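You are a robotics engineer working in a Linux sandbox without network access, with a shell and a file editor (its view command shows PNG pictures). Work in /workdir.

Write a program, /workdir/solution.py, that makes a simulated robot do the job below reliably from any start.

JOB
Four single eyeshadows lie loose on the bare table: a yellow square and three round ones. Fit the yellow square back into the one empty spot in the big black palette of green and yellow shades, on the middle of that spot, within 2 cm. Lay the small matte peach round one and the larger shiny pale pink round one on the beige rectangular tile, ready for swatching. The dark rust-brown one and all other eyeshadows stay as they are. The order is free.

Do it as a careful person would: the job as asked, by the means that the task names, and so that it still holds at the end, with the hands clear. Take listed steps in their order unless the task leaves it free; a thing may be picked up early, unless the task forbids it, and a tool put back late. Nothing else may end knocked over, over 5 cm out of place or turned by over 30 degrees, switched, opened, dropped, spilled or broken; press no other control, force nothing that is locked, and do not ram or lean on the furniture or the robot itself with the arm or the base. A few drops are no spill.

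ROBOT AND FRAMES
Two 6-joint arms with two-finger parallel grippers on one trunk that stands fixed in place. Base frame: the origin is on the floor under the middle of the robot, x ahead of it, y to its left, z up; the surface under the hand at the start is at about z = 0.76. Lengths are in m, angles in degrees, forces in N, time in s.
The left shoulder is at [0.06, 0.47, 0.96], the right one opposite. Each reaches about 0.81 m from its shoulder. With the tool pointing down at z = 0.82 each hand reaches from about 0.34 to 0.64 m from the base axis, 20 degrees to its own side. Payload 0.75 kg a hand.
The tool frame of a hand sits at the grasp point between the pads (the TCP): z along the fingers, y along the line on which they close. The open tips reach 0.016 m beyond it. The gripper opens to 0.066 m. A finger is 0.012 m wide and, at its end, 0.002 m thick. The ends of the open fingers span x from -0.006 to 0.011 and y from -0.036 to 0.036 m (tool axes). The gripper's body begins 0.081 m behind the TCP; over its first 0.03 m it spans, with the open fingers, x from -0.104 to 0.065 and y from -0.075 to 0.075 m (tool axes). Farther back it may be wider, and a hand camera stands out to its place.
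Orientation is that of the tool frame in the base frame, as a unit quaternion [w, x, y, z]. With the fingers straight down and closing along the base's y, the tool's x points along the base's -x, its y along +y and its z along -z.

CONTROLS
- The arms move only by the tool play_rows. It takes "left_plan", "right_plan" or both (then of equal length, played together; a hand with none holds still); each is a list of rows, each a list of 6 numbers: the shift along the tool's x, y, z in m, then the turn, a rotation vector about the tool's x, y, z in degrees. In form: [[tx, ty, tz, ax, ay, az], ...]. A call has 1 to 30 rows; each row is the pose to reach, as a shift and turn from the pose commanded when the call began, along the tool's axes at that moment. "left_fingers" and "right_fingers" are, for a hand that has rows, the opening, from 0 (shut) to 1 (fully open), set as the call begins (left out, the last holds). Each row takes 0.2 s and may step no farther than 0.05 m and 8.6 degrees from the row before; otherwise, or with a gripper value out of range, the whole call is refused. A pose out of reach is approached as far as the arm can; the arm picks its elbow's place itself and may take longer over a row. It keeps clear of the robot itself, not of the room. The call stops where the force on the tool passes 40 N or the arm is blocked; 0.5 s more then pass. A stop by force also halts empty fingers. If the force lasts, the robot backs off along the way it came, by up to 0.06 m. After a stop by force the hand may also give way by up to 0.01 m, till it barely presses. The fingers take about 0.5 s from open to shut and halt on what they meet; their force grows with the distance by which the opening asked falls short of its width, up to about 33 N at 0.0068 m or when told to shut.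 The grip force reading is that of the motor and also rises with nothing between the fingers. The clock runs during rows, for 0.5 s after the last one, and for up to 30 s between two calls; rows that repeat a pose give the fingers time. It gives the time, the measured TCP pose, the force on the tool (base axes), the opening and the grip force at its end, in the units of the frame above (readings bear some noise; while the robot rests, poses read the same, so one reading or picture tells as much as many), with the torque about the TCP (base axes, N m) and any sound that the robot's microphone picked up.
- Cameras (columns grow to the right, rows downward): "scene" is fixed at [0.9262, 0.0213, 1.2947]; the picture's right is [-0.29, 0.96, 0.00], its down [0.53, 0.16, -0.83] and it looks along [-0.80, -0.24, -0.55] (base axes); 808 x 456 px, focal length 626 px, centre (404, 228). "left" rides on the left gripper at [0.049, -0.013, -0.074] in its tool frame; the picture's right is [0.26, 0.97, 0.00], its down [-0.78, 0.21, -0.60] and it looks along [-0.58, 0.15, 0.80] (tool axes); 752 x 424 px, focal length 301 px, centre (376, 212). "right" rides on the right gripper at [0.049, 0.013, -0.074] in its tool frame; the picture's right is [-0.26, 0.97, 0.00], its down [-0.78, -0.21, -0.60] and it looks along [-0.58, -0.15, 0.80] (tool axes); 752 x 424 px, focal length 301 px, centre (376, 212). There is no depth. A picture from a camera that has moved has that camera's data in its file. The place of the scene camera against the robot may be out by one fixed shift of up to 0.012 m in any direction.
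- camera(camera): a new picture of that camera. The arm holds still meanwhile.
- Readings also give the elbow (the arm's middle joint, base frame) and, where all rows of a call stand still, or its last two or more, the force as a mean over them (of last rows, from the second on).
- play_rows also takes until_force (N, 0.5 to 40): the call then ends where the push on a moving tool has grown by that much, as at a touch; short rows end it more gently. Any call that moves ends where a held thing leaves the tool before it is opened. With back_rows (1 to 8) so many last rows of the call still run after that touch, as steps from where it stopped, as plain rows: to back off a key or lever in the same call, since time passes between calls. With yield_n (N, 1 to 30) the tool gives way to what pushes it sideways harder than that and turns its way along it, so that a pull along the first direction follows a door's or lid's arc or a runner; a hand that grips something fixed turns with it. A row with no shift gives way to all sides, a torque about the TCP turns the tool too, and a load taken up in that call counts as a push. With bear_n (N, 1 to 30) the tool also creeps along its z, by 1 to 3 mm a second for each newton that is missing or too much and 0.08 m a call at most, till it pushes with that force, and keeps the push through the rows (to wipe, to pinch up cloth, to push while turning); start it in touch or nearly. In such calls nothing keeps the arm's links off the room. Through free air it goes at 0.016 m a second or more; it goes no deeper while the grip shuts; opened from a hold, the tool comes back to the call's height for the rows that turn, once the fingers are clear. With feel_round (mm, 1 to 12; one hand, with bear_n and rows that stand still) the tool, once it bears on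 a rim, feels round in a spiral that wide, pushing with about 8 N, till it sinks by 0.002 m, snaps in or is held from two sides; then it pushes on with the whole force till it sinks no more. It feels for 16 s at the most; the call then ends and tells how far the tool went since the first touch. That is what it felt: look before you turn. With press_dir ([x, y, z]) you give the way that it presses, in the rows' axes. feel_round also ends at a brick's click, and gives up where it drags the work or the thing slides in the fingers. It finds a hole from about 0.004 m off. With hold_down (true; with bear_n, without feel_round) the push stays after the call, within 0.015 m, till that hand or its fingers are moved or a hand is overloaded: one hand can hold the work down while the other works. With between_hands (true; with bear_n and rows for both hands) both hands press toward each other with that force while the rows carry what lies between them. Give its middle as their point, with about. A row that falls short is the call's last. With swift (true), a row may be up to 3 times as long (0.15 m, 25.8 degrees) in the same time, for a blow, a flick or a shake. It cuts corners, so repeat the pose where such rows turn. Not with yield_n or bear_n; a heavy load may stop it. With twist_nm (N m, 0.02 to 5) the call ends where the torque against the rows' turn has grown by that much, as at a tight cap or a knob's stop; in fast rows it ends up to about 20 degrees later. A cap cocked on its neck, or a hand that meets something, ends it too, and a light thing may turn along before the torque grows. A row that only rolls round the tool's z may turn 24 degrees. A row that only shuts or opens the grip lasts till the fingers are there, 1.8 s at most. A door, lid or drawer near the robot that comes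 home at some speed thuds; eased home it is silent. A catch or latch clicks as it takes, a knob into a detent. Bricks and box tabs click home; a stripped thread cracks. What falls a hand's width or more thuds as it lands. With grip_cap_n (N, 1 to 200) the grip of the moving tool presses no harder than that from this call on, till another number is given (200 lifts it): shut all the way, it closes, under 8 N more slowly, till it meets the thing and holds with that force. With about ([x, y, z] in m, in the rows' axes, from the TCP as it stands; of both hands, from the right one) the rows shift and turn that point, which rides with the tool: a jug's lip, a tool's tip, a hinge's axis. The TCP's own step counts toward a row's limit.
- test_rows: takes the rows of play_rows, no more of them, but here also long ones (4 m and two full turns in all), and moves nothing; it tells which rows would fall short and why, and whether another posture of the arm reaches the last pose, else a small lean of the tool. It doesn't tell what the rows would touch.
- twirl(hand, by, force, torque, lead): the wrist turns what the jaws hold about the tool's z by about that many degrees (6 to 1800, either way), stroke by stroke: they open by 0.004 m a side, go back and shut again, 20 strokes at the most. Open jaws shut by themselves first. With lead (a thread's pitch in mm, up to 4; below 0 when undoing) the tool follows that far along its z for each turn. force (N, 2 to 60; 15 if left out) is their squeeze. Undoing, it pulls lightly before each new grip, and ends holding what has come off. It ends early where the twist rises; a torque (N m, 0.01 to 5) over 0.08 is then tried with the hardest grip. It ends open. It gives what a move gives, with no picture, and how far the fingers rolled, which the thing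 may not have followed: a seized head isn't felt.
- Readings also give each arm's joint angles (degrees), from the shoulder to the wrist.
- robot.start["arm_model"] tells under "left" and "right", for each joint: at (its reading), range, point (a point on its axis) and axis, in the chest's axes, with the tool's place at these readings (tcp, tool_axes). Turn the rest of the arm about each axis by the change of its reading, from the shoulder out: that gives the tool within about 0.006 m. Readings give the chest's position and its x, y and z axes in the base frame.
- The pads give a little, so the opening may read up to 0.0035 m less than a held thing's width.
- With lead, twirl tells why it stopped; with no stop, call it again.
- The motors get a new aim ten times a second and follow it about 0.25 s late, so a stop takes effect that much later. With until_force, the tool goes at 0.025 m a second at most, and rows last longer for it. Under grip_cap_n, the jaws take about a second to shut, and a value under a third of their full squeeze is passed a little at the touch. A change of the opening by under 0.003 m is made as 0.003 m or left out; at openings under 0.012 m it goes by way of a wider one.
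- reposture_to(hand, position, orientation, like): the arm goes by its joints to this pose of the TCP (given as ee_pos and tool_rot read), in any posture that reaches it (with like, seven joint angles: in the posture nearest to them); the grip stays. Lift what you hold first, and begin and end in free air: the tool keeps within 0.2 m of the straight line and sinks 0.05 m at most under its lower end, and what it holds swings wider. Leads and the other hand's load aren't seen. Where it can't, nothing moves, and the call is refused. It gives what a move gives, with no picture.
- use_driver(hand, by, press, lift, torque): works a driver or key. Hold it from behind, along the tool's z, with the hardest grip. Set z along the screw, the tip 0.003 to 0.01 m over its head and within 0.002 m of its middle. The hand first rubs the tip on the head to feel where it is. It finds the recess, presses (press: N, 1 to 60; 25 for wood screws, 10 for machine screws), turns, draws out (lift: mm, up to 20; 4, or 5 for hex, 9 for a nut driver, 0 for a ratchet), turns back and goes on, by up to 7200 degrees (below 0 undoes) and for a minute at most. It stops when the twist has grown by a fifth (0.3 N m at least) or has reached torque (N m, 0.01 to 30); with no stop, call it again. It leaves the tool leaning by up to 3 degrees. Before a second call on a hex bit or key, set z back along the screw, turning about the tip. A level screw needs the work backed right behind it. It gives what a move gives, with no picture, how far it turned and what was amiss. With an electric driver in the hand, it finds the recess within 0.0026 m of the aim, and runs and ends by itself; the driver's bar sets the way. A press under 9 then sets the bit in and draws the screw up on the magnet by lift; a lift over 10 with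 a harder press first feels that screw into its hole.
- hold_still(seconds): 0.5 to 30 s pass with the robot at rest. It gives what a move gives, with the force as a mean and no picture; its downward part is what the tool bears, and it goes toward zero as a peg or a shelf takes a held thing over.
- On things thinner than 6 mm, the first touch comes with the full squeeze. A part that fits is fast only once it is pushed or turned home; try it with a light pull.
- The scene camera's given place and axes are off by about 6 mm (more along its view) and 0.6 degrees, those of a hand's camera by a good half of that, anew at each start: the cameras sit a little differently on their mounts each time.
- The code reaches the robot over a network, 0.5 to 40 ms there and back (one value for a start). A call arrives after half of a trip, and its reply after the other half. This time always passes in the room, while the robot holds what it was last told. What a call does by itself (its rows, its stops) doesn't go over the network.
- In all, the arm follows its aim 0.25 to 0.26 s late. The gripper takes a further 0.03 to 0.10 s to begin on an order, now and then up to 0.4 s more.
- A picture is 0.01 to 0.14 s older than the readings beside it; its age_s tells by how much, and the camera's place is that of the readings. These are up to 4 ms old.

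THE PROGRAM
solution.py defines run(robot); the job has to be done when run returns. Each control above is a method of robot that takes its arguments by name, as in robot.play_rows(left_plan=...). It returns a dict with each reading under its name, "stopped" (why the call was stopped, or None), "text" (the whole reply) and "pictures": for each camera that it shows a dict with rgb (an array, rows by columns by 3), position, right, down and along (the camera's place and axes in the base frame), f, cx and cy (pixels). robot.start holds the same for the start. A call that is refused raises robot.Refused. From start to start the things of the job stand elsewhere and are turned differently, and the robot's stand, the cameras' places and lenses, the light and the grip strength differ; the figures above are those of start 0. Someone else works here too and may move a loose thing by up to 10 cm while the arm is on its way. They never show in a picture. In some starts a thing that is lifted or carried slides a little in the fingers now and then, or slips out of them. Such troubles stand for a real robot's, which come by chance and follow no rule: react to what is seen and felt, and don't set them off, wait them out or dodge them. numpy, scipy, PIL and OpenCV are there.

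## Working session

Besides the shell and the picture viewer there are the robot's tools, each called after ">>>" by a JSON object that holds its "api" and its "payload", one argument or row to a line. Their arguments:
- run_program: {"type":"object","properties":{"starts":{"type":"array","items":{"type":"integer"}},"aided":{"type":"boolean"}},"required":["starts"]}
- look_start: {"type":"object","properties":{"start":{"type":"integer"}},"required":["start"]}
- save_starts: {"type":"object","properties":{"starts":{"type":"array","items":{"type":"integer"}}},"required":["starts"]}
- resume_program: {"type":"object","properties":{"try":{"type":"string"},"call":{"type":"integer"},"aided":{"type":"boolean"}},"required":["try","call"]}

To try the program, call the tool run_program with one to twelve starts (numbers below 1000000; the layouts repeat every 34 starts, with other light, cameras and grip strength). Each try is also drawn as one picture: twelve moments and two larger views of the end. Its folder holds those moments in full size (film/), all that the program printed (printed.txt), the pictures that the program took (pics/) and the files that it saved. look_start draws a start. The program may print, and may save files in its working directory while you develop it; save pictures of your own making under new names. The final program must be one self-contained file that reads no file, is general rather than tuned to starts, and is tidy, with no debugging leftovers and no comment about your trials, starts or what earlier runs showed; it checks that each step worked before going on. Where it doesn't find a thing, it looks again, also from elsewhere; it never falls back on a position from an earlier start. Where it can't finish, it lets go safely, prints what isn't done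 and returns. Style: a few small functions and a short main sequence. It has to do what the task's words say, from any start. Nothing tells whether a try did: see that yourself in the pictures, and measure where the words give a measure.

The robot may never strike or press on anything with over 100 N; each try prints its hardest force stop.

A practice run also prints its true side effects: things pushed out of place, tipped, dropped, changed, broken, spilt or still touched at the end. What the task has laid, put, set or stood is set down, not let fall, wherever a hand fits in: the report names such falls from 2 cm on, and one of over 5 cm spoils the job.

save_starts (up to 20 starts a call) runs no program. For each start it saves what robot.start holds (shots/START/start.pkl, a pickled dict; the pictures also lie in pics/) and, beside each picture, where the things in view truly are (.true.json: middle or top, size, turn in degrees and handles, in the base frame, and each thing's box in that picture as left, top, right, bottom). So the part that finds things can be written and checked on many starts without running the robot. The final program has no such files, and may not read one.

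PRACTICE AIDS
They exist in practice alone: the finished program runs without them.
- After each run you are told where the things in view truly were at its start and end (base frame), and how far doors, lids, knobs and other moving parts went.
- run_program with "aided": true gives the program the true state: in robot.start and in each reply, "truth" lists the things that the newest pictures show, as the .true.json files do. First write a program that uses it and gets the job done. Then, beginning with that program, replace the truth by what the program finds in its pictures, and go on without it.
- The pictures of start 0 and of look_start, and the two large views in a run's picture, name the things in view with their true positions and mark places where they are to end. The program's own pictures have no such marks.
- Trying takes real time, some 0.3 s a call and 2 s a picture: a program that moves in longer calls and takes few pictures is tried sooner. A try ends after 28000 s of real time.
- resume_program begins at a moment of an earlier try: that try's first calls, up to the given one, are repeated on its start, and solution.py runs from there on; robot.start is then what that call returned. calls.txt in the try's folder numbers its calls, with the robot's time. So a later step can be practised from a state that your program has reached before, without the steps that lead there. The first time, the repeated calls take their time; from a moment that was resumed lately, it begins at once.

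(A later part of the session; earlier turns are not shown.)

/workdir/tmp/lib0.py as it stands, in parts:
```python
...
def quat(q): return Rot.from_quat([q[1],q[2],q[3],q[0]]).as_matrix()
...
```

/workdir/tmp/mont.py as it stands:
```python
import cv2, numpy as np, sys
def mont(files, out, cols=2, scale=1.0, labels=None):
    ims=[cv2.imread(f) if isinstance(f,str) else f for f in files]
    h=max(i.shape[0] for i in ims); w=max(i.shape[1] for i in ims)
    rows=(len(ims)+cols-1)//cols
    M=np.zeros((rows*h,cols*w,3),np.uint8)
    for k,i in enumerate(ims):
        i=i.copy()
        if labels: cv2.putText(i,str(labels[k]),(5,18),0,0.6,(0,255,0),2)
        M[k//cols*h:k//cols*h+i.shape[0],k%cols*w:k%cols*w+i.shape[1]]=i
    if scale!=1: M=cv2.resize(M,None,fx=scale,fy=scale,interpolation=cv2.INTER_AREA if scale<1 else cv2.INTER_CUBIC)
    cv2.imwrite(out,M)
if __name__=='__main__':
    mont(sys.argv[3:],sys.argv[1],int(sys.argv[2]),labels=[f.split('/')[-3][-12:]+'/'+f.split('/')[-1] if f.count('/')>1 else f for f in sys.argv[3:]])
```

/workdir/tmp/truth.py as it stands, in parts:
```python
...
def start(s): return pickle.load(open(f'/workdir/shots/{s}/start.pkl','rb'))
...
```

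```bash
cd /workdir; ls runs/003_start0 runs/003_start0/pics | head -80; cut -c1-220 runs/003_start0/printed.txt | head -130
```

```text
runs/003_start0:
calls.txt
film
film.png
log.pkl
pics
printed.txt
solution.py

runs/003_start0/pics:
000_left.json
000_left.png
000_right.json
000_right.png
000_scene.json
000_scene.png
002_right.json
002_right.png
004_right.json
004_right.png
006_right.json
006_right.png
009_right.json
009_right.png
011_right.json
011_right.png
013_right.json
013_right.png
015_right.json
015_right.png
017_right.json
017_right.png
068_right.json
068_right.png
070_right.json
070_right.png
073_right.json
073_right.png
075_right.json
075_right.png
078_right.json
078_right.png
080_right.json
080_right.png
081_scene.json
081_scene.png
083_right.json
083_right.png
084_scene.json
084_scene.png
dict_keys(['stopped', 'text', 'clock', 'left_ee_pos', 'left_tool_rot', 'left_ft_force', 'left_ft_torque', 'left_width', 'left_gripper_force', 'left_joint angles', 'left_elbow', 'right_ee_pos', 'right_tool_rot', 'right_ft
<class 'list'> [{'name': 'square light lemon matte eyeshadow', 'centre': [0.393, -0.395, 0.762], 'size': [0.026, 0.026, 0.004], 'yaw': -93.0, 'tilt': 0, 'foot_top_z': [0.76, 0.763]}, {'name': 'gap among the yellow eyesha
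['Refused', 'start']
 t=1.9 cmd [ 0.45 -0.3   0.95] err [-3.9 -3.1  1.8] rot [-0.34  0.34  0.23] F [-12.4, -5.3, -1.5] w 0.066 0.0 None []
clock: 1.9
left_ee_pos: [0.2882, -0.0069, 0.92]
left_tool_rot: [-0.005, 0.002, 1.0, 0.005]
left_ft_force: [-0.3, -2.2, 0.0]
left_ft_torque: [0.02, -0.09, 0.04]
left_width: 0.066
left_gripper_force: 0.1
left_joint angles: [64.3, 38.7, 0.0, 58.5, 0.3, 83.6, 64.1]
left_elbow: [0.161, 0.2591, 1.1571]
right_ee_pos: [0.4461, -0.3031, 0.9518]
right_tool_rot: [-0.003, -0.002, 1.0, -0.003]
right_ft_force: [-12.4, -5.3, -1.5]
right_ft_torque: [-0.11, 0.41, -0.01]
right_width: 0.066
right_gripper_force: 0.0
right_joint angles: [23.4, 14.8, 0.0, 91.4, -0.1, 74.3, 23.2]
right_elbow: [0.1832, -0.4171, 1.2351]
right joints allow a turn about the tool's z of: [150.0, -190.0]
chest position: [-0.0001, -0.0001, 0.9599]
chest axes: [[1.0, 0.0, 0.0], [0.0, 1.0, 0.0], [0.0, 0.0, 1.0]]
dict_keys(['stopped', 'text', 'clock', 'left_ee_pos', 'left_tool_rot', 'left_ft_force', 'left_ft_torque', 'left_width', 'left_gripper_force', 'left_joint angles', 'left_elbow', 'right_ee_pos', 'right_tool_rot', 'right_ft
taken
dict_keys(['stopped', 'text', 'taken', 'truth', 'pictures'])
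 t=3.4 cmd [ 0.531 -0.3    0.9  ] err [1.2 0.  1.6] rot [-0.11  0.    0.11] F [-18.6, -5.1, -3.0] w 0.066 0.3 None []
 t=4.3 cmd [ 0.531 -0.3    0.85 ] err [ 3.9 -0.2  5.5] rot [ 0.   -0.23  0.11] F [2.8, 0.6, 4.5] w 0.066 0.1 None []
 t=5.3 cmd [ 0.531 -0.3    0.82 ] err [ 3.3 -0.3  5.5] rot [ 0.   -0.34  0.11] F [3.6, 0.9, 5.1] w 0.066 0.0 None []
 t=6.0 cmd [ 0.531 -0.3    0.8  ] err [2.4 0.2 4.8] rot [-0.11 -0.23  0.23] F [3.9, 1.3, 4.8] w 0.066 0.0 None []
 t=7.0 cmd [ 0.531 -0.3    0.8  ] err [2.  0.1 2.9] rot [-0.11 -0.11  0.23] F [-1.6, -1.3, 3.9] w 0.04 0.1 None []
 t=7.9 cmd [ 0.531 -0.3    0.8  ] err [1.9 0.2 2.7] rot [-0.11  0.    0.23] F [-2.9, -2.1, 3.7] w 0.026 0.1 None []
 t=9.4 cmd [ 0.531 -0.3    0.8  ] err [1.7 0.2 2.4] rot [-0.11  0.    0.23] F [-4.3, -0.9, 3.4] w 0.0 25.9 None []
 t=10.7 cmd [ 0.531 -0.3    0.83 ] err [ -5.   -1.6 -18. ] rot [-0.69  2.18  0.34] F [2.4, 1.2, -8.0] w 0.04 0.0 None []
step t=11.4 cmd [ 0.532 -0.3    0.83 ] err [ -4.6  -1.6 -16.9] rot [-0.57  2.06  0.34] F [-4.2, -0.9, -7.2] w 0.04 0.0 None []
step t=12.1 cmd [ 0.533 -0.3    0.83 ] err [ -4.7  -1.3 -15.9] rot [-0.57  1.95  0.34] F [-4.5, -1.8, -7.0] w 0.04 0.0 None []
step t=12.9 cmd [ 0.534 -0.3    0.83 ] err [ -4.1  -1.2 -14. ] rot [-0.46  1.72  0.34] F [-5.7, -1.0, -5.2] w 0.04 0.0 None []
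step t=13.6 cmd [ 0.535 -0.3    0.83 ] err [ -4.1  -0.9 -13.1] rot [-0.34  1.6   0.34] F [-8.2, -2.1, -4.3] w 0.04 0.1 None []
step t=14.3 cmd [ 0.536 -0.3    0.83 ] err [ -3.5  -0.5 -11.2] rot [-0.34  1.38  0.34] F [-8.8, -2.5, -4.7] w 0.04 0.1 None []
step t=15.0 cmd [ 0.537 -0.3    0.83 ] err [-2.4  0.  -8.7] rot [-0.34  1.26  0.34] F [-11.0, -3.7, -3.2] w 0.04 0.1 None []
step t=15.7 cmd [ 0.536 -0.3    0.83 ] err [-1.3 -0.1 -8.6] rot [-0.34  1.15  0.23] F [1.8, 1.0, -1.5] w 0.04 0.1 None []
step t=16.5 cmd [ 0.535 -0.3    0.83 ] err [-0.4 -0.1 -8.6] rot [-0.34  1.15  0.23] F [9.9, 3.8, -0.8] w 0.04 0.0 None []
step t=17.2 cmd [ 0.534 -0.3    0.83 ] err [-0.7 -0.8 -9.7] rot [-0.34  1.38  0.23] F [14.9, 5.7, -0.9] w 0.04 0.0 None []
step t=17.9 cmd [ 0.533 -0.3    0.83 ] err [ -0.5  -1.  -10.5] rot [-0.46  1.49  0.23] F [16.2, 5.7, -1.6] w 0.04 0.1 None []
step t=18.6 cmd [ 0.532 -0.3    0.83 ] err [ -1.6  -1.6 -12.7] rot [-0.46  1.72  0.23] F [17.4, 6.2, -2.9] w 0.04 0.0 None []
step t=19.4 cmd [ 0.531 -0.3    0.83 ] err [ -1.8  -1.9 -14.2] rot [-0.46  1.83  0.34] F [17.5, 6.2, -3.5] w 0.04 0.0 None []
step t=20.1 cmd [ 0.53 -0.3   0.83] err [ -1.9  -1.7 -14.8] rot [-0.46  1.95  0.34] F [18.2, 6.5, -3.7] w 0.04 0.1 None []
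step t=20.8 cmd [ 0.529 -0.3    0.83 ] err [ -1.   -1.7 -14.8] rot [-0.46  1.95  0.34] F [18.5, 5.4, -4.3] w 0.04 0.1 None []
step t=21.5 cmd [ 0.529 -0.299  0.83 ] err [ -2.4  -3.  -16.2] rot [-0.57  2.06  0.34] F [20.9, 5.9, -3.6] w 0.04 0.0 None []
step t=22.2 cmd [ 0.529 -0.298  0.83 ] err [ -2.8  -2.7 -16.2] rot [-0.57  2.06  0.34] F [14.0, 4.2, -4.5] w 0.04 0.0 None []
step t=23.0 cmd [ 0.529 -0.297  0.83 ] err [ -3.5  -2.5 -16. ] rot [-0.57  1.95  0.34] F [12.5, 4.7, -4.3] w 0.04 0.0 None []
step t=23.7 cmd [ 0.529 -0.296  0.83 ] err [ -3.9  -2.6 -16.5] rot [-0.57  2.06  0.34] F [12.6, 4.1, -4.8] w 0.04 0.0 None []
step t=24.4 cmd [ 0.529 -0.295  0.83 ] err [ -3.9  -3.5 -16.3] rot [-0.57  2.06  0.34] F [14.2, 5.1, -3.5] w 0.04 0.1 None []
step t=25.1 cmd [ 0.529 -0.294  0.83 ] err [ -4.3  -3.4 -16.1] rot [-0.57  2.06  0.34] F [3.8, 1.0, -5.4] w 0.04 0.1 None []
step t=25.9 cmd [ 0.529 -0.295  0.83 ] err [ -4.2  -2.3 -15.9] rot [-0.57  2.06  0.34] F [4.0, 1.1, -5.1] w 0.04 0.0 None []
step t=26.6 cmd [ 0.529 -0.296  0.83 ] err [ -4.   -1.2 -15.7] rot [-0.46  2.06  0.34] F [1.3, 0.6, -5.6] w 0.04 0.0 None []
step t=27.3 cmd [ 0.529 -0.297  0.83 ] err [ -3.8  -0.7 -15.4] rot [-0.46  1.95  0.23] F [9.4, 3.8, -4.3] w 0.04 0.1 None []
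step t=28.0 cmd [ 0.529 -0.298  0.83 ] err [ -3.2  -1.1 -15.2] rot [-0.46  1.95  0.23] F [9.1, 4.2, -4.7] w 0.04 0.0 None []
step t=28.7 cmd [ 0.529 -0.299  0.83 ] err [ -3.2  -0.5 -15.1] rot [-0.46  1.95  0.23] F [16.6, 7.0, -4.5] w 0.04 0.1 None []
step t=29.4 cmd [ 0.529 -0.3    0.83 ] err [ -3.4   0.1 -15.1] rot [-0.46  1.95  0.23] F [18.7, 7.6, -3.8] w 0.04 0.0 None []
step t=30.2 cmd [ 0.529 -0.301  0.83 ] err [ -3.6   0.6 -15.4] rot [-0.46  1.95  0.23] F [17.9, 7.9, -3.3] w 0.04 0.2 None []
step t=30.9 cmd [ 0.529 -0.302  0.83 ] err [ -3.6   0.2 -15.8] rot [-0.46  1.95  0.23] F [18.2, 7.2, -3.2] w 0.04 0.1 None []
step t=31.6 cmd [ 0.529 -0.302  0.831] err [ -3.7  -0.1 -16.8] rot [-0.46  1.95  0.23] F [18.7, 6.7, -5.6] w 0.04 0.1 None []
step t=32.3 cmd [ 0.529 -0.302  0.832] err [ -3.2  -0.2 -16.9] rot [-0.46  1.95  0.23] F [15.8, 6.0, -6.3] w 0.04 0.1 None []
step t=33.1 cmd [ 0.529 -0.302  0.833] err [ -3.2  -0.4 -17.6] rot [-0.46  1.83  0.23] F [13.0, 4.6, -6.7] w 0.04 0.1 None []
step t=33.8 cmd [ 0.529 -0.302  0.834] err [ -3.5  -0.5 -17.8] rot [-0.46  1.95  0.23] F [9.8, 3.6, -7.9] w 0.04 0.0 None []
step t=34.5 cmd [ 0.529 -0.302  0.835] err [ -3.5  -0.7 -17.7] rot [-0.46  1.95  0.23] F [11.0, 3.9, -7.4] w 0.04 0.1 None []
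step t=35.2 cmd [ 0.529 -0.302  0.836] err [ -4.4  -0.7 -18.3] rot [-0.57  2.06  0.23] F [2.2, 1.2, -7.0] w 0.04 0.0 None []
step t=36.1 cmd [ 0.529 -0.302  0.835] err [ -4.3  -0.7 -16.9] rot [-0.46  2.06  0.23] F [8.3, 3.0, -6.0] w 0.04 0.0 None []
step t=36.9 cmd [ 0.529 -0.302  0.834] err [ -4.2  -0.9 -15.8] rot [-0.46  2.06  0.23] F [13.2, 5.3, -4.1] w 0.04 0.0 None []
step t=37.6 cmd [ 0.529 -0.302  0.833] err [ -3.9  -0.9 -14.8] rot [-0.46  1.95  0.23] F [14.1, 4.4, -3.8] w 0.04 0.0 None []
step t=38.3 cmd [ 0.529 -0.302  0.832] err [ -3.8  -0.9 -13.6] rot [-0.46  1.95  0.23] F [2.5, 0.0, -4.2] w 0.04 0.2 None []
step t=39.0 cmd [ 0.529 -0.302  0.831] err [ -3.1  -0.9 -12.4] rot [-0.34  1.83  0.23] F [12.1, 4.4, -3.1] w 0.04 0.0 None []
step t=39.8 cmd [ 0.529 -0.302  0.83 ] err [ -2.9  -0.8 -11.3] rot [-0.34  1.83  0.23] F [4.5, 2.3, -2.0] w 0.04 0.1 None []
step t=40.5 cmd [ 0.529 -0.302  0.829] err [ -2.3  -0.6 -10.3] rot [-0.34  1.49  0.23] F [13.5, 5.3, -0.6] w 0.04 0.0 None []
step t=41.2 cmd [ 0.529 -0.302  0.828] err [-1.6 -0.3 -9.3] rot [-0.34  1.26  0.23] F [14.5, 5.2, -0.6] w 0.04 0.1 None []
 t=44.4 cmd [ 0.531 -0.3    0.83 ] err [ -2.9  -0.6 -10.1] rot [-0.16  1.13 -0.32] F [-5.3, -1.7, -3.9] w 0.04 0.1 None []
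 t=47.6 cmd [ 0.531 -0.3    0.83 ] err [-2.2 -0.5 -7.9] rot [-0.34  1.15  0.46] F [-4.5, -2.7, -1.2] w 0.04 0.0 None []
 t=50.7 cmd [ 0.531 -0.3    0.83 ] err [-2.2 -0.8 -9. ] rot [-0.41  1.05  0.49] F [14.2, 4.3, -1.4] w 0.04 0.2 None []
 t=53.9 cmd [ 0.393 -0.395  0.86 ] err [-1.1  1.5 -7.7] rot [-0.34  1.49 -0.11] F [13.4, 4.6, -2.9] w 0.04 0.0 None []
 t=54.8 cmd [ 0.393 -0.395  0.81 ] err [1.9 1.9 6. ] rot [ 0.11 -0.23  0.  ] F [2.8, 1.2, 5.7] w 0.04 0.2 None []
 t=57.4 cmd [ 0.393 -0.395  0.76 ] err [ 2.   1.8 16.5] rot [ 0.11 -0.34 -0.23] F [0.4, 0.2, 2.2] w 0.0462 0.5 stopped in row 2 (right hand): the force on the tool changed by as much as was asked; the commanded pose now 
clock: 57.4
left_ee_pos: [0.2886, -0.0065, 0.92]
left_tool_rot: [-0.003, 0.002, 1.0, 0.006]
left_ft_force: [0.9, 0.0, 0.4]
left_ft_torque: [-0.03, 0.04, 0.02]
left_width: 0.066
left_gripper_force: 0.0
left_joint angles: [64.4, 38.6, 0.0, 58.6, 0.1, 83.5, 64.1]
left_elbow: [0.161, 0.2591, 1.1571]
right_ee_pos: [0.395, -0.3932, 0.7765]
right_tool_rot: [0.003, 0.002, 1.0, 0.001]
right_ft_force: [0.4, 0.2, 2.2]
right_ft_torque: [-0.14, -0.36, -0.06]
right_width: 0.0462
right_gripper_force: 0.5
right_joint angles: [12.9, 21.3, 0.0, 122.4, 0.1, 35.9, 13.0]
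right_elbow: [0.2198, -0.433, 1.2179]
right joints allow a turn about the tool's z of: [160.0, -180.0]
chest position: [-0.0002, 0.0, 0.9599]
chest axes: [[1.0, 0.0, 0.0002], [0.0, 1.0, -0.0001], [-0.0002, 0.0001, 1.0]]
stopped in row 2 (right hand): the force on the tool changed by as much as was asked; the commanded pose now lies on the row's line, as far along as the tool got
clock: 59.0
left_ee_pos: [0.2886, -0.0065, 0.92]
left_tool_rot: [-0.003, 0.002, 1.0, 0.006]
left_ft_force: [-0.4, -1.3, -0.6]
left_mean force: [0.36, -0.23, -0.14]
left_ft_torque: [-0.01, 0.03, -0.01]
left_width: 0.066
left_gripper_force: 0.1
left_joint angles: [64.4, 38.6, 0.0, 58.6, 0.1, 83.5, 64.1]
left_elbow: [0.161, 0.2591, 1.1571]
right_ee_pos: [0.395, -0.3932, 0.7766]
right_tool_rot: [0.003, 0.002, 1.0, 0.001]
right_ft_force: [0.1, 0.2, 1.9]
right_mean force: [0.5, 0.04, 1.77]
right_ft_torque: [-0.12, -0.13, 0.01]
right_width: 0.0461
right_gripper_force: 0.4
right_joint angles: [12.9, 21.3, 0.0, 122.4, 0.1, 36.0, 13.0]
right_elbow: [0.2198, -0.433, 1.2179]
chest position: [-0.0002, -0.0001, 0.9599]
chest axes: [[1.0, 0.0, 0.0001], [0.0, 1.0, -0.0001], [-0.0001, 0.0001, 1.0]]
```

View /workdir/runs/003_start0/film.png

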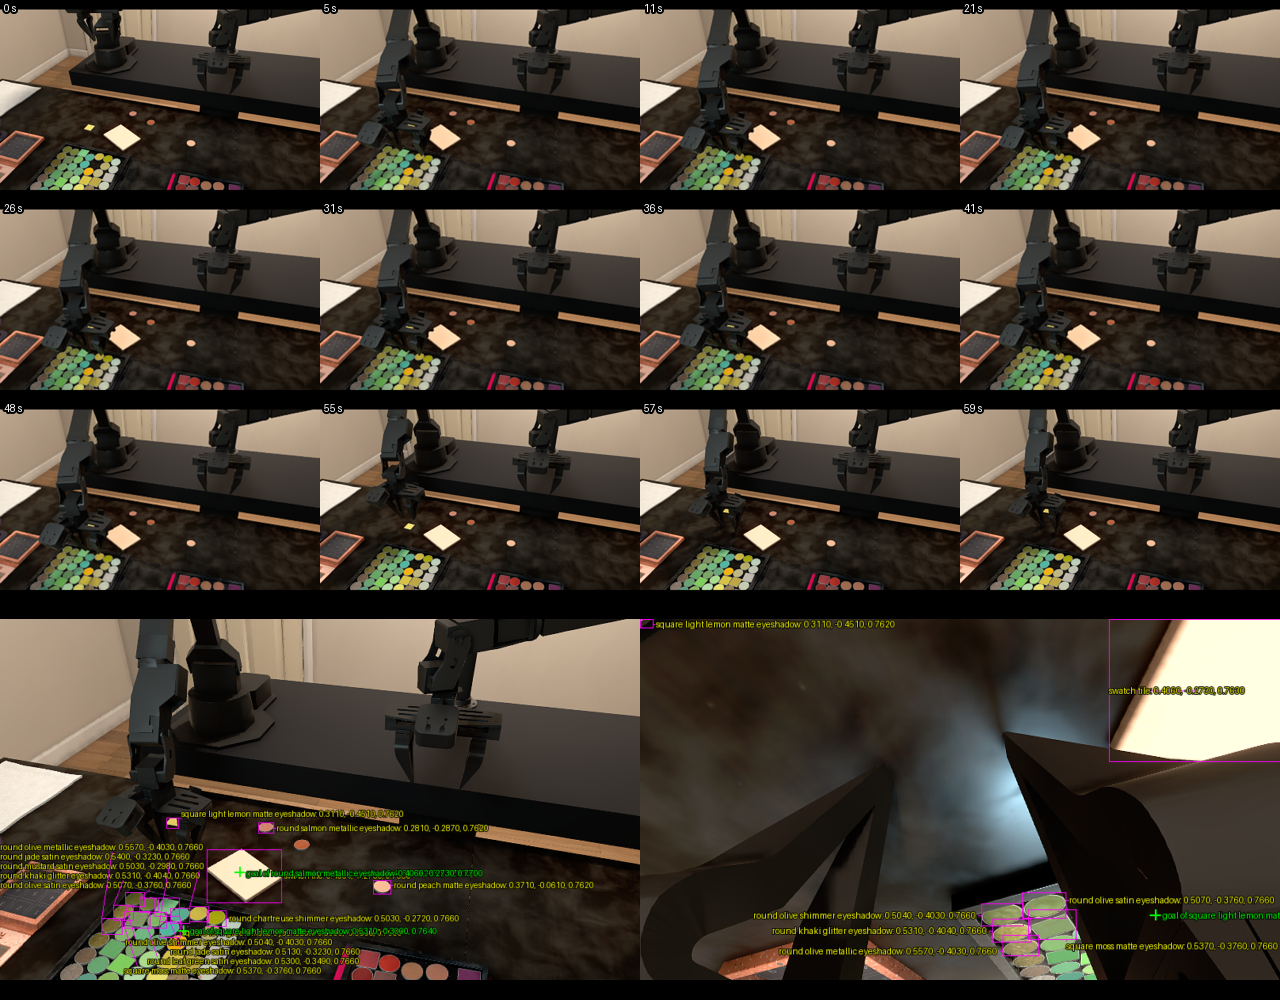

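```bash
cd /workdir; python3 tmp/mont.py tmp/a.png 2 runs/003_start0/pics/{002,006,011,013,015,017,070,080}_right.png; cat runs/003_start0/calls.txt | head -20 | cut -c1-200
```

```text
1 1.9 s play_rows
2 2.0 s camera
3 3.4 s play_rows
4 3.4 s camera
5 4.3 s play_rows
6 4.3 s camera
7 5.3 s play_rows
8 5.3 s camera
9 6.0 s play_rows
10 6.0 s camera
11 7.0 s play_rows
12 7.0 s camera
13 7.9 s play_rows
14 7.9 s camera
15 9.4 s play_rows
16 9.5 s camera
17 10.7 s play_rows
18 11.4 s play_rows
19 12.1 s play_rows
20 12.9 s play_rows
```

View /workdir/tmp/a.png

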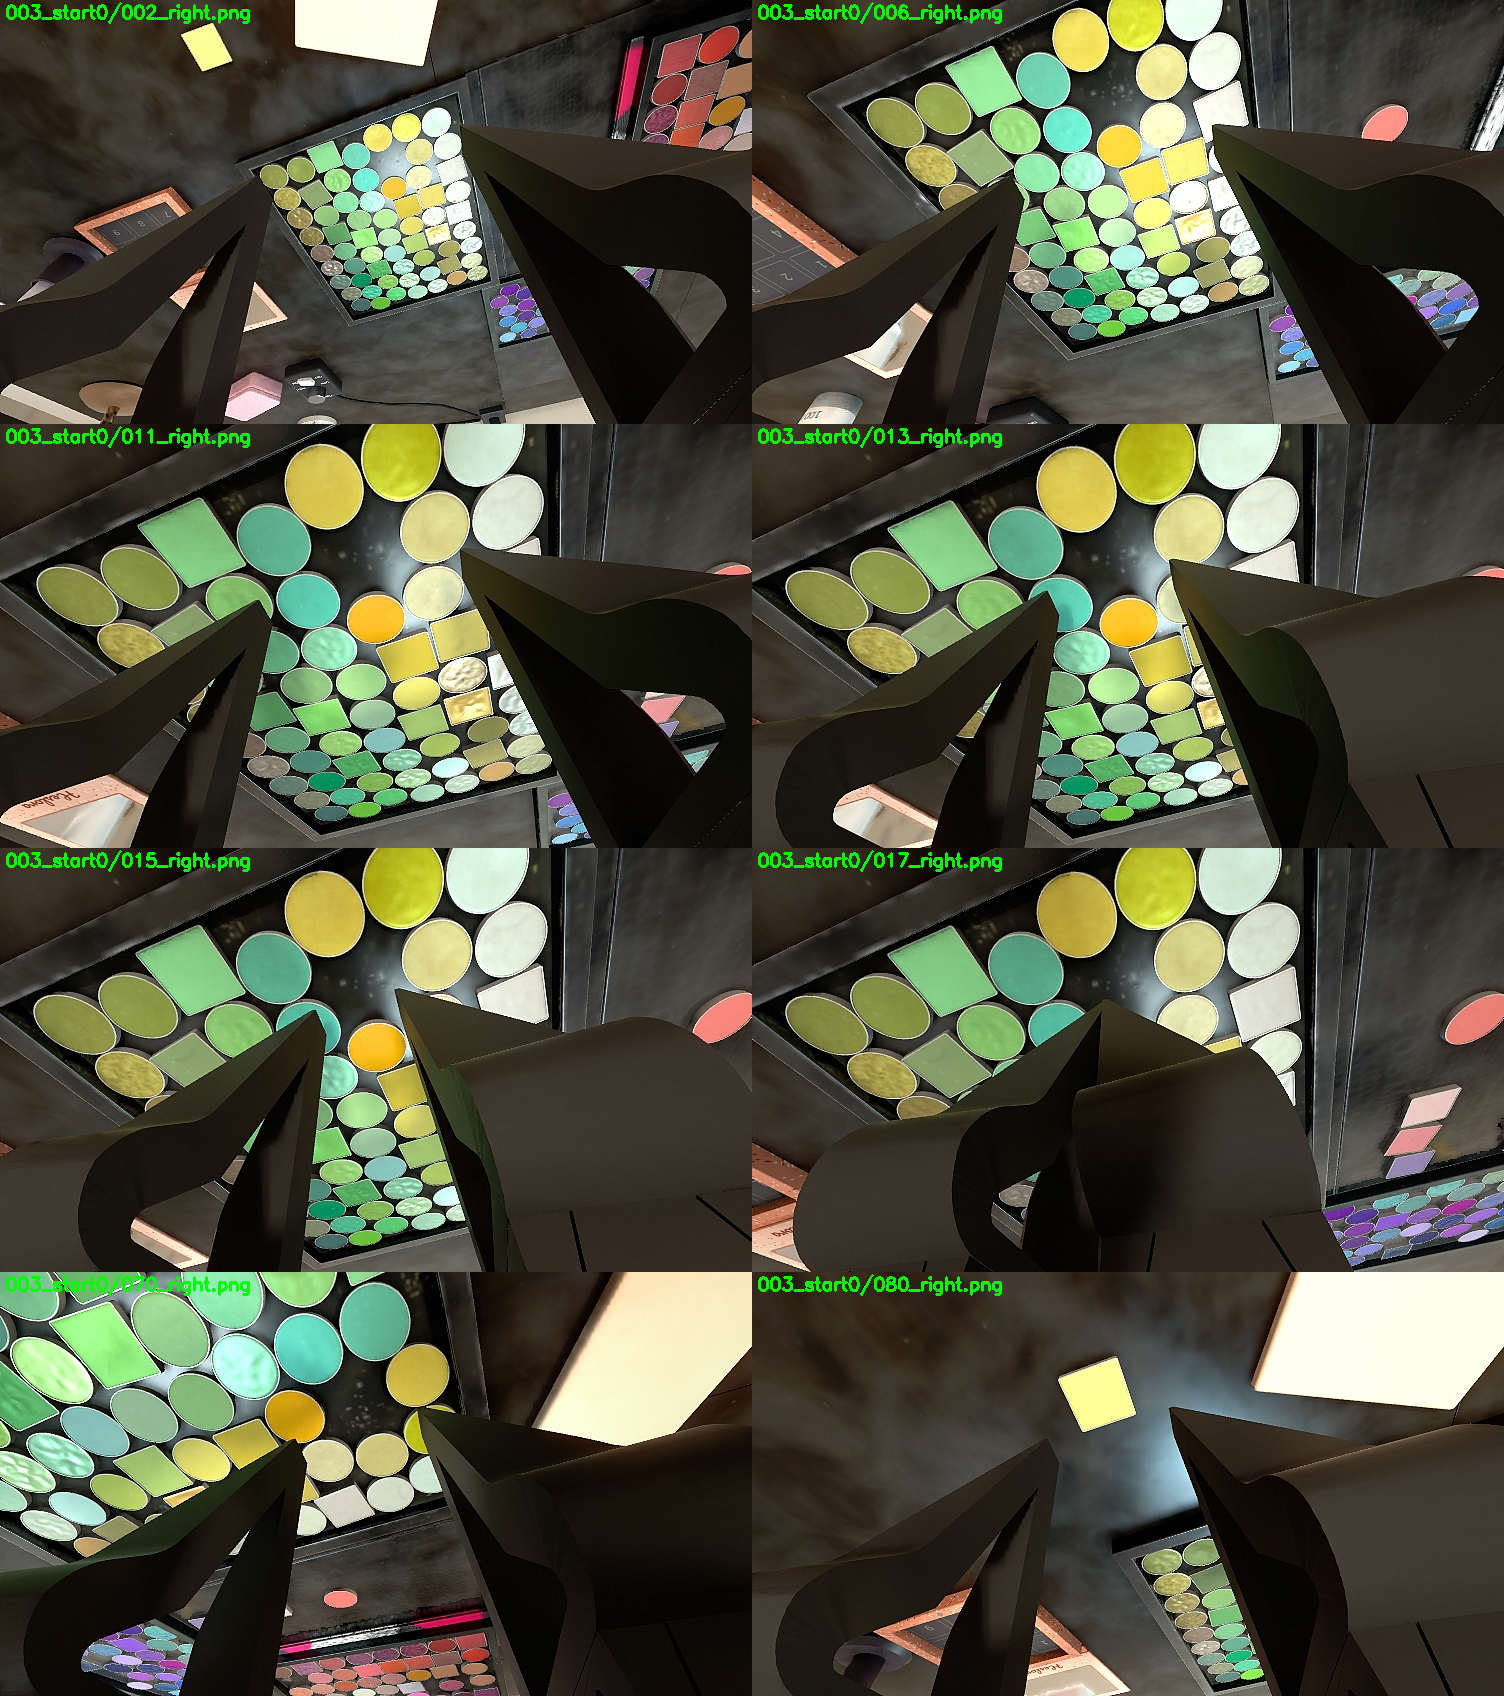

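```bash
cd /workdir; cat > tmp/kin.py <<'E'
import numpy as np
from scipy.spatial.transform import Rotation as Rot
J=[0,1,3,4,5,6]
class Kin:
    def __init__(s,start,side):
        m=start['arm_model'][side]; s.q0=np.radians(m['at'])[J]; s.pt=np.array(m['point'])[J]+[0,0,0.96]
        s.ax=np.array(m['axis'])[J]; s.ax/=np.linalg.norm(s.ax,axis=1)[:,None]
        s.p0=np.array(m['tcp'])+[0,0,0.96]; s.R0=Rot.from_matrix(np.array(m['tool_axes']).T).as_matrix()
    def fk(s,q):
        R=np.eye(3); t=np.zeros(3); A=[];P=[]
        for k in range(6):
            A.append(R@s.ax[k]); P.append(R@s.pt[k]+t)
            Rk=Rot.from_rotvec(s.ax[k]*(q[k]-s.q0[k])).as_matrix()
            t=R@(s.pt[k]-Rk@s.pt[k])+t; R=R@Rk
        p=R@s.p0+t; A=np.array(A)
        return p,R@s.R0,np.vstack([np.cross(A,p-np.array(P)).T,A.T])
    def ik(s,p,R,q):
        q=q.copy()
        for _ in range(30):
            pp,RR,Jm=s.fk(q); e=np.r_[p-pp,Rot.from_matrix(R@RR.T).as_rotvec()]
            q+=np.clip(np.linalg.solve(Jm.T@Jm+1e-8*np.eye(6),Jm.T@e),-.3,.3)
            if abs(e).max()<1e-6: break
        return q
E
python3 - <<'E'
import sys; sys.path.insert(0,'/workdir/tmp')
from kin import *; from truth import *; from lib0 import quat
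np.set_printoptions(precision=2,suppress=True,linewidth=200)
L=pickle.load(open('runs/003_start0/log.pkl','rb')); K=Kin(start(0),'right')
pq=None
for e in L:
    if e['kind']!='move': continue
    r=e['r']; q=np.radians(r['right_joint angles'])[J]
    p,R,_=K.fk(q)
    qm=K.ik(np.array(r['right_ee_pos']),quat(r['right_tool_rot']),q)
    qc=K.ik(e['cp'],e['cR'],q)
    print(e['cp']*1e3,'qc',np.degrees(qc),'q',np.degrees(q),'qc-q',np.degrees(qc-q),'fkerr',(p-r['right_ee_pos'])*1e3)
E
```

```text
[ 450. -300.  950.] qc [23.55 15.46 90.71  0.02 73.88 23.5 ] q [23.4 14.8 91.4 -0.1 74.3 23.2] qc-q [ 0.15  0.66 -0.69  0.12 -0.42  0.3 ] fkerr [ 0.12 -0.17 -0.36]
[ 531. -300.  900.] qc [19.84 32.63 73.01  0.02 74.42 19.8 ] q [19.8 32.8 72.4 -0.1 74.9 19.7] qc-q [ 0.04 -0.17  0.61  0.12 -0.48  0.1 ] fkerr [ 0.11 -0.35 -0.04]
[ 531. -300.  850.] qc [19.84 36.09 77.    0.02 66.96 19.8 ] q [19.7 36.2 75.6 -0.1 68.  19.6] qc-q [ 0.14 -0.11  1.4   0.12 -1.04  0.2 ] fkerr [ 0.29 -0.04  0.31]
[ 531. -300.  820.] qc [19.84 38.69 78.53  0.02 62.83 19.79] q [19.7 38.6 77.5 -0.1 63.7 19.6] qc-q [ 0.14  0.09  1.03  0.12 -0.87  0.19] fkerr [ 0.26 -0.15  0.12]
[ 531. -300.  800.] qc [19.84 40.63 79.2   0.02 60.23 19.79] q [19.8 40.4 78.5 -0.1 61.  19.7] qc-q [ 0.04  0.23  0.7   0.12 -0.77  0.09] fkerr [-0.12 -0.17  0.38]
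[ 531. -300.  800.] qc [19.84 40.63 79.2   0.02 60.23 19.79] q [19.8 40.7 78.5 -0.1 60.9 19.7] qc-q [ 0.04 -0.07  0.7   0.12 -0.67  0.09] fkerr [-0.16 -0.23 -0.35]
[ 531. -300.  800.] qc [19.84 40.63 79.2   0.02 60.23 19.79] q [19.8 40.7 78.5 -0.1 60.9 19.7] qc-q [ 0.04 -0.07  0.7   0.12 -0.67  0.09] fkerr [-0.06 -0.33 -0.15]
[ 531. -300.  800.] qc [19.84 40.63 79.2   0.02 60.23 19.79] q [19.9 40.7 78.5 -0.1 60.9 19.7] qc-q [-0.06 -0.07  0.7   0.12 -0.67  0.09] fkerr [-0.16  0.5   0.15]
[ 531. -300.  830.] qc [19.84 37.78 78.09  0.02 64.18 19.79] q [19.8 40.  77.8  0.2 64.5 19.4] qc-q [ 0.04 -2.22  0.29 -0.18 -0.32  0.39] fkerr [0.42 0.15 0.08]
[ 532. -300.  830.] qc [19.81 37.96 77.77  0.02 64.33 19.76] q [19.8 40.  77.6  0.2 64.6 19.4] qc-q [ 0.01 -2.04  0.17 -0.18 -0.27  0.36] fkerr [-0.2   0.44 -0.11]
[ 533. -300.  830.] qc [19.77 38.13 77.45  0.02 64.48 19.72] q [19.8 40.  77.4  0.2 64.7 19.4] qc-q [-0.03 -1.87  0.05 -0.18 -0.22  0.32] fkerr [-0.31  0.42 -0.19]
[ 534. -300.  830.] qc [19.73 38.3  77.12  0.02 64.63 19.68] q [19.7 40.  77.   0.2 64.8 19.3] qc-q [ 0.03 -1.7   0.12 -0.18 -0.17  0.38] fkerr [ 0.27  0.18 -0.27]
[ 535. -300.  830.] qc [19.69 38.48 76.8   0.02 64.78 19.64] q [19.7 39.9 76.8  0.2 64.9 19.3] qc-q [-0.01 -1.42 -0.   -0.18 -0.12  0.34] fkerr [0.27 0.24 0.63]
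[ 536. -300.  830.] qc [19.65 38.65 76.47  0.02 64.93 19.6 ] q [19.7 39.9 76.4  0.2 65.1 19.3] qc-q [-0.05 -1.25  0.07 -0.18 -0.17  0.3 ] fkerr [0.21 0.39 0.59]
[ 537. -300.  830.] qc [19.61 38.83 76.14  0.02 65.08 19.56] q [19.6 39.9 75.9  0.2 65.4 19.3] qc-q [ 0.01 -1.07  0.24 -0.18 -0.32  0.26] fkerr [ 0.15 -0.31  0.42]
[ 536. -300.  830.] qc [19.65 38.65 76.47  0.02 64.93 19.6 ] q [19.6 39.9 75.9  0.2 65.4 19.3] qc-q [ 0.05 -1.25  0.57 -0.18 -0.47  0.3 ] fkerr [ 0.05 -0.21  0.32]
[ 535. -300.  830.] qc [19.69 38.48 76.8   0.02 64.78 19.64] q [19.6 39.9 75.9  0.2 65.4 19.3] qc-q [ 0.09 -1.42  0.9  -0.18 -0.62  0.34] fkerr [ 0.15 -0.21  0.32]
[ 534. -300.  830.] qc [19.73 38.3  77.12  0.02 64.63 19.68] q [19.6 39.9 76.2  0.2 65.4 19.3] qc-q [ 0.13 -1.6   0.92 -0.18 -0.77  0.38] fkerr [-0.19 -0.1   0.04]
[ 533. -300.  830.] qc [19.77 38.13 77.45  0.02 64.48 19.72] q [19.6 39.9 76.3  0.2 65.3 19.3] qc-q [ 0.17 -1.77  1.15 -0.18 -0.82  0.42] fkerr [0.4  0.03 0.37]
[ 532. -300.  830.] qc [19.81 37.96 77.77  0.02 64.33 19.76] q [19.6 39.9 76.9  0.2 65.  19.3] qc-q [ 0.21 -1.94  0.87 -0.18 -0.67  0.46] fkerr [ 0.19 -0.2  -0.22]
[ 531. -300.  830.] qc [19.84 37.78 78.09  0.02 64.18 19.79] q [19.7 39.8 77.3  0.2 64.7 19.3] qc-q [ 0.14 -2.02  0.79 -0.18 -0.52  0.49] fkerr [0.11 0.57 0.3 ]
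[ 530. -300.  830.] qc [19.88 37.61 78.41  0.02 64.03 19.83] q [19.7 39.8 77.5  0.2 64.7 19.3] qc-q [ 0.18 -2.19  0.91 -0.18 -0.67  0.53] fkerr [ 0.1  -0.02 -0.01]
[ 529. -300.  830.] qc [19.92 37.44 78.73  0.02 63.89 19.87] q [19.7 39.8 77.5  0.2 64.7 19.3] qc-q [ 0.22 -2.36  1.23 -0.18 -0.81  0.57] fkerr [ 0.2  -0.02 -0.01]
[ 529. -299.  830.] qc [20.03 37.5  78.61  0.02 63.94 19.98] q [19.8 39.8 77.9  0.2 64.5 19.3] qc-q [ 0.23 -2.3   0.71 -0.18 -0.56  0.68] fkerr [-0.26  0.53 -0.44]
[ 529. -298.  830.] qc [20.14 37.57 78.49  0.02 63.99 20.09] q [19.9 39.8 77.9  0.2 64.5 19.5] qc-q [ 0.24 -2.23  0.59 -0.18 -0.51  0.59] fkerr [-0.15  0.04 -0.44]
[ 529. -297.  830.] qc [20.25 37.63 78.38  0.02 64.05 20.2 ] q [20.  39.7 77.9  0.2 64.5 19.6] qc-q [ 0.25 -2.07  0.48 -0.18 -0.45  0.6 ] fkerr [ 0.49 -0.26  0.22]
[ 529. -296.  830.] qc [20.35 37.69 78.26  0.02 64.1  20.3 ] q [20.2 39.7 78.   0.2 64.5 19.8] qc-q [ 0.15 -2.01  0.26 -0.18 -0.4   0.5 ] fkerr [-0.26  0.26  0.27]
[ 529. -295.  830.] qc [20.46 37.76 78.14  0.02 64.16 20.41] q [20.2 39.7 78.   0.2 64.4 19.8] qc-q [ 0.26 -1.94  0.14 -0.18 -0.24  0.61] fkerr [0.07 0.28 0.06]
[ 529. -294.  830.] qc [20.57 37.82 78.02  0.02 64.21 20.52] q [20.3 39.7 78.   0.2 64.4 19.9] qc-q [ 0.27 -1.88  0.02 -0.18 -0.19  0.62] fkerr [ 0.17 -0.01 -0.14]
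[ 529. -295.  830.] qc [20.46 37.76 78.14  0.02 64.16 20.41] q [20.3 39.7 78.   0.2 64.4 19.9] qc-q [ 0.16 -1.94  0.14 -0.18 -0.24  0.51] fkerr [ 0.07 -0.11 -0.34]
[ 529. -296.  830.] qc [20.35 37.69 78.26  0.02 64.1  20.3 ] q [20.3 39.6 78.   0.2 64.4 19.9] qc-q [ 0.05 -1.91  0.26 -0.18 -0.3   0.4 ] fkerr [ 0.11 -0.12  0.32]
[ 529. -297.  830.] qc [20.25 37.63 78.38  0.02 64.05 20.2 ] q [20.3 39.6 78.   0.2 64.4 19.9] qc-q [-0.05 -1.97  0.38 -0.18 -0.35  0.3 ] fkerr [-0.09  0.38  0.02]
[ 529. -298.  830.] qc [20.14 37.57 78.49  0.02 63.99 20.09] q [20.1 39.6 78.   0.2 64.4 19.7] qc-q [ 0.04 -2.03  0.49 -0.18 -0.41  0.39] fkerr [-0.09  0.16 -0.18]
[ 529. -299.  830.] qc [20.03 37.5  78.61  0.02 63.94 19.98] q [20.  39.6 78.   0.2 64.4 19.7] qc-q [ 0.03 -2.1   0.61 -0.18 -0.46  0.28] fkerr [ 0.2  -0.26 -0.28]
[ 529. -300.  830.] qc [19.92 37.44 78.73  0.02 63.89 19.87] q [20.  39.5 78.1  0.2 64.4 19.6] qc-q [-0.08 -2.06  0.63 -0.18 -0.51  0.27] fkerr [0.09 0.03 0.14]
[ 529. -301.  830.] qc [19.81 37.38 78.84  0.02 63.83 19.76] q [20.  39.5 78.2  0.2 64.3 19.6] qc-q [-0.19 -2.12  0.64 -0.18 -0.47  0.16] fkerr [ 0.06  0.45 -0.03]
[ 529. -302.  830.] qc [19.71 37.32 78.95  0.02 63.78 19.66] q [19.8 39.5 78.3  0.2 64.2 19.4] qc-q [-0.09 -2.18  0.65 -0.18 -0.42  0.26] fkerr [ 0.42  0.14 -0.09]
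[ 529. -302.  831.] qc [19.71 37.23 78.91  0.02 63.92 19.66] q [19.8 39.5 78.3  0.2 64.2 19.4] qc-q [-0.09 -2.27  0.61 -0.18 -0.28  0.26] fkerr [ 0.52  0.44 -0.09]
[ 529. -302.  832.] qc [19.71 37.14 78.86  0.02 64.06 19.66] q [19.7 39.3 78.4  0.2 64.2 19.4] qc-q [ 0.01 -2.16  0.46 -0.18 -0.14  0.26] fkerr [ 0.23 -0.31  0.29]
[ 529. -302.  833.] qc [19.71 37.05 78.81  0.02 64.19 19.66] q [19.7 39.3 78.4  0.2 64.2 19.3] qc-q [ 0.01 -2.25  0.41 -0.18 -0.01  0.36] fkerr [ 0.23 -0.1  -0.01]
[ 529. -302.  834.] qc [19.71 36.96 78.76  0.02 64.33 19.66] q [19.7 39.2 78.4  0.2 64.4 19.3] qc-q [ 0.01 -2.24  0.36 -0.18 -0.07  0.36] fkerr [ 0.11 -0.15  0.08]
[ 529. -302.  835.] qc [19.71 36.87 78.71  0.02 64.47 19.66] q [19.7 39.1 78.4  0.2 64.5 19.3] qc-q [ 0.01 -2.23  0.31 -0.18 -0.03  0.36] fkerr [ 0.02  0.01 -0.15]
[ 529. -302.  836.] qc [19.71 36.79 78.66  0.02 64.61 19.66] q [19.7 39.  78.4  0.2 64.8 19.3] qc-q [ 0.01 -2.21  0.26 -0.18 -0.19  0.36] fkerr [ 0.17 -0.25  0.35]
[ 529. -302.  835.] qc [19.71 36.87 78.71  0.02 64.47 19.66] q [19.7 39.  78.4  0.2 64.8 19.3] qc-q [ 0.01 -2.13  0.31 -0.18 -0.33  0.36] fkerr [ 0.07 -0.25 -0.05]
[ 529. -302.  834.] qc [19.71 36.96 78.76  0.02 64.33 19.66] q [19.7 39.  78.4  0.2 64.8 19.3] qc-q [ 0.01 -2.04  0.36 -0.18 -0.47  0.36] fkerr [-0.03 -0.05 -0.15]
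[ 529. -302.  833.] qc [19.71 37.05 78.81  0.02 64.19 19.66] q [19.7 39.  78.4  0.2 64.8 19.3] qc-q [ 0.01 -1.95  0.41 -0.18 -0.61  0.36] fkerr [-0.33 -0.05 -0.15]
[ 529. -302.  832.] qc [19.71 37.14 78.86  0.02 64.06 19.66] q [19.7 39.  78.4  0.2 64.8 19.3] qc-q [ 0.01 -1.86  0.46 -0.18 -0.74  0.36] fkerr [-0.43 -0.05 -0.35]
[ 529. -302.  831.] qc [19.71 37.23 78.91  0.02 63.92 19.66] q [19.7 38.9 78.4  0.2 64.6 19.3] qc-q [ 0.01 -1.67  0.51 -0.18 -0.68  0.36] fkerr [-0.24  0.26  0.29]
[ 529. -302.  830.] qc [19.71 37.32 78.95  0.02 63.78 19.66] q [19.7 38.9 78.4  0.2 64.5 19.3] qc-q [ 0.01 -1.58  0.55 -0.18 -0.72  0.36] fkerr [-0.11  0.28  0.18]
[ 529. -302.  829.] qc [19.71 37.41 79.    0.02 63.65 19.66] q [19.7 38.9 78.4  0.2 64.3 19.3] qc-q [ 0.01 -1.49  0.6  -0.18 -0.65  0.36] fkerr [-0.06  0.31  0.16]
[ 529. -302.  828.] qc [19.71 37.5  79.05  0.02 63.51 19.66] q [19.7 38.9 78.5  0.2 64.  19.3] qc-q [ 0.01 -1.4   0.55 -0.18 -0.49  0.36] fkerr [-0.33  0.17 -0.32]
[ 531. -300.  830.] qc [ 19.85  37.79  78.07  -0.05  64.16 -70.17] q [ 19.8  38.9  78.2   0.1  64.  -70. ] qc-q [ 0.05 -1.11 -0.13 -0.15  0.16 -0.17] fkerr [ 0.27 -0.36 -0.15]
[ 531. -300.  830.] qc [19.84 37.78 78.09  0.02 64.18 19.79] q [19.9 38.8 77.8  0.  64.5 19.5] qc-q [-0.06 -1.02  0.29  0.02 -0.32  0.29] fkerr [0.35 0.29 0.39]
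[ 531. -300.  830.] qc [ 19.85  37.77  78.12   0.05  64.11 109.79] q [ 19.9  38.8  78.1   0.   64.2 109.4] qc-q [-0.05 -1.03  0.02  0.05 -0.09  0.39] fkerr [-0.37  0.17  0.09]
[ 393. -395.  860.] qc [ 12.69   9.2  119.33   0.01  51.52  12.64] q [ 12.9  10.9 118.8   0.1  51.9  12.9] qc-q [-0.21 -1.7   0.53 -0.09 -0.38 -0.26] fkerr [-0.   -0.21 -0.23]
[ 393. -395.  810.] qc [ 12.69  16.   121.81   0.01  42.25  12.63] q [ 12.9  15.3 121.3   0.1  43.3  12.8] qc-q [-0.21  0.7   0.51 -0.09 -1.05 -0.17] fkerr [-0.43 -0.06 -0.02]
[ 393. -395.  760.] qc [ 12.69  23.93 122.63   0.02  33.49  12.63] q [ 12.9  21.3 122.4   0.1  35.9  13. ] qc-q [-0.21  2.63  0.23 -0.08 -2.41 -0.37] fkerr [-0.15  0.09 -0.1 ]
```

```bash
cd /workdir; python3 - <<'E'
import sys; sys.path.insert(0,'/workdir/tmp')
from mont import mont
import cv2, numpy as np
a=cv2.imread('runs/003_start0/pics/015_right.png')[10:250,220:500]
b=cv2.imread('runs/003_start0/pics/080_right.png')[10:250,220:500]
c=cv2.imread('runs/003_start0/pics/011_right.png')[60:300,220:500]
d=cv2.imread('runs/003_start0/pics/017_right.png')[60:300,220:500]
g=lambda i:((i/255.)**0.6*255).astype(np.uint8)
mont([g(a),g(b),g(c),g(d)],'tmp/a.png',2,3)
E
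```

```text
(no output)
```

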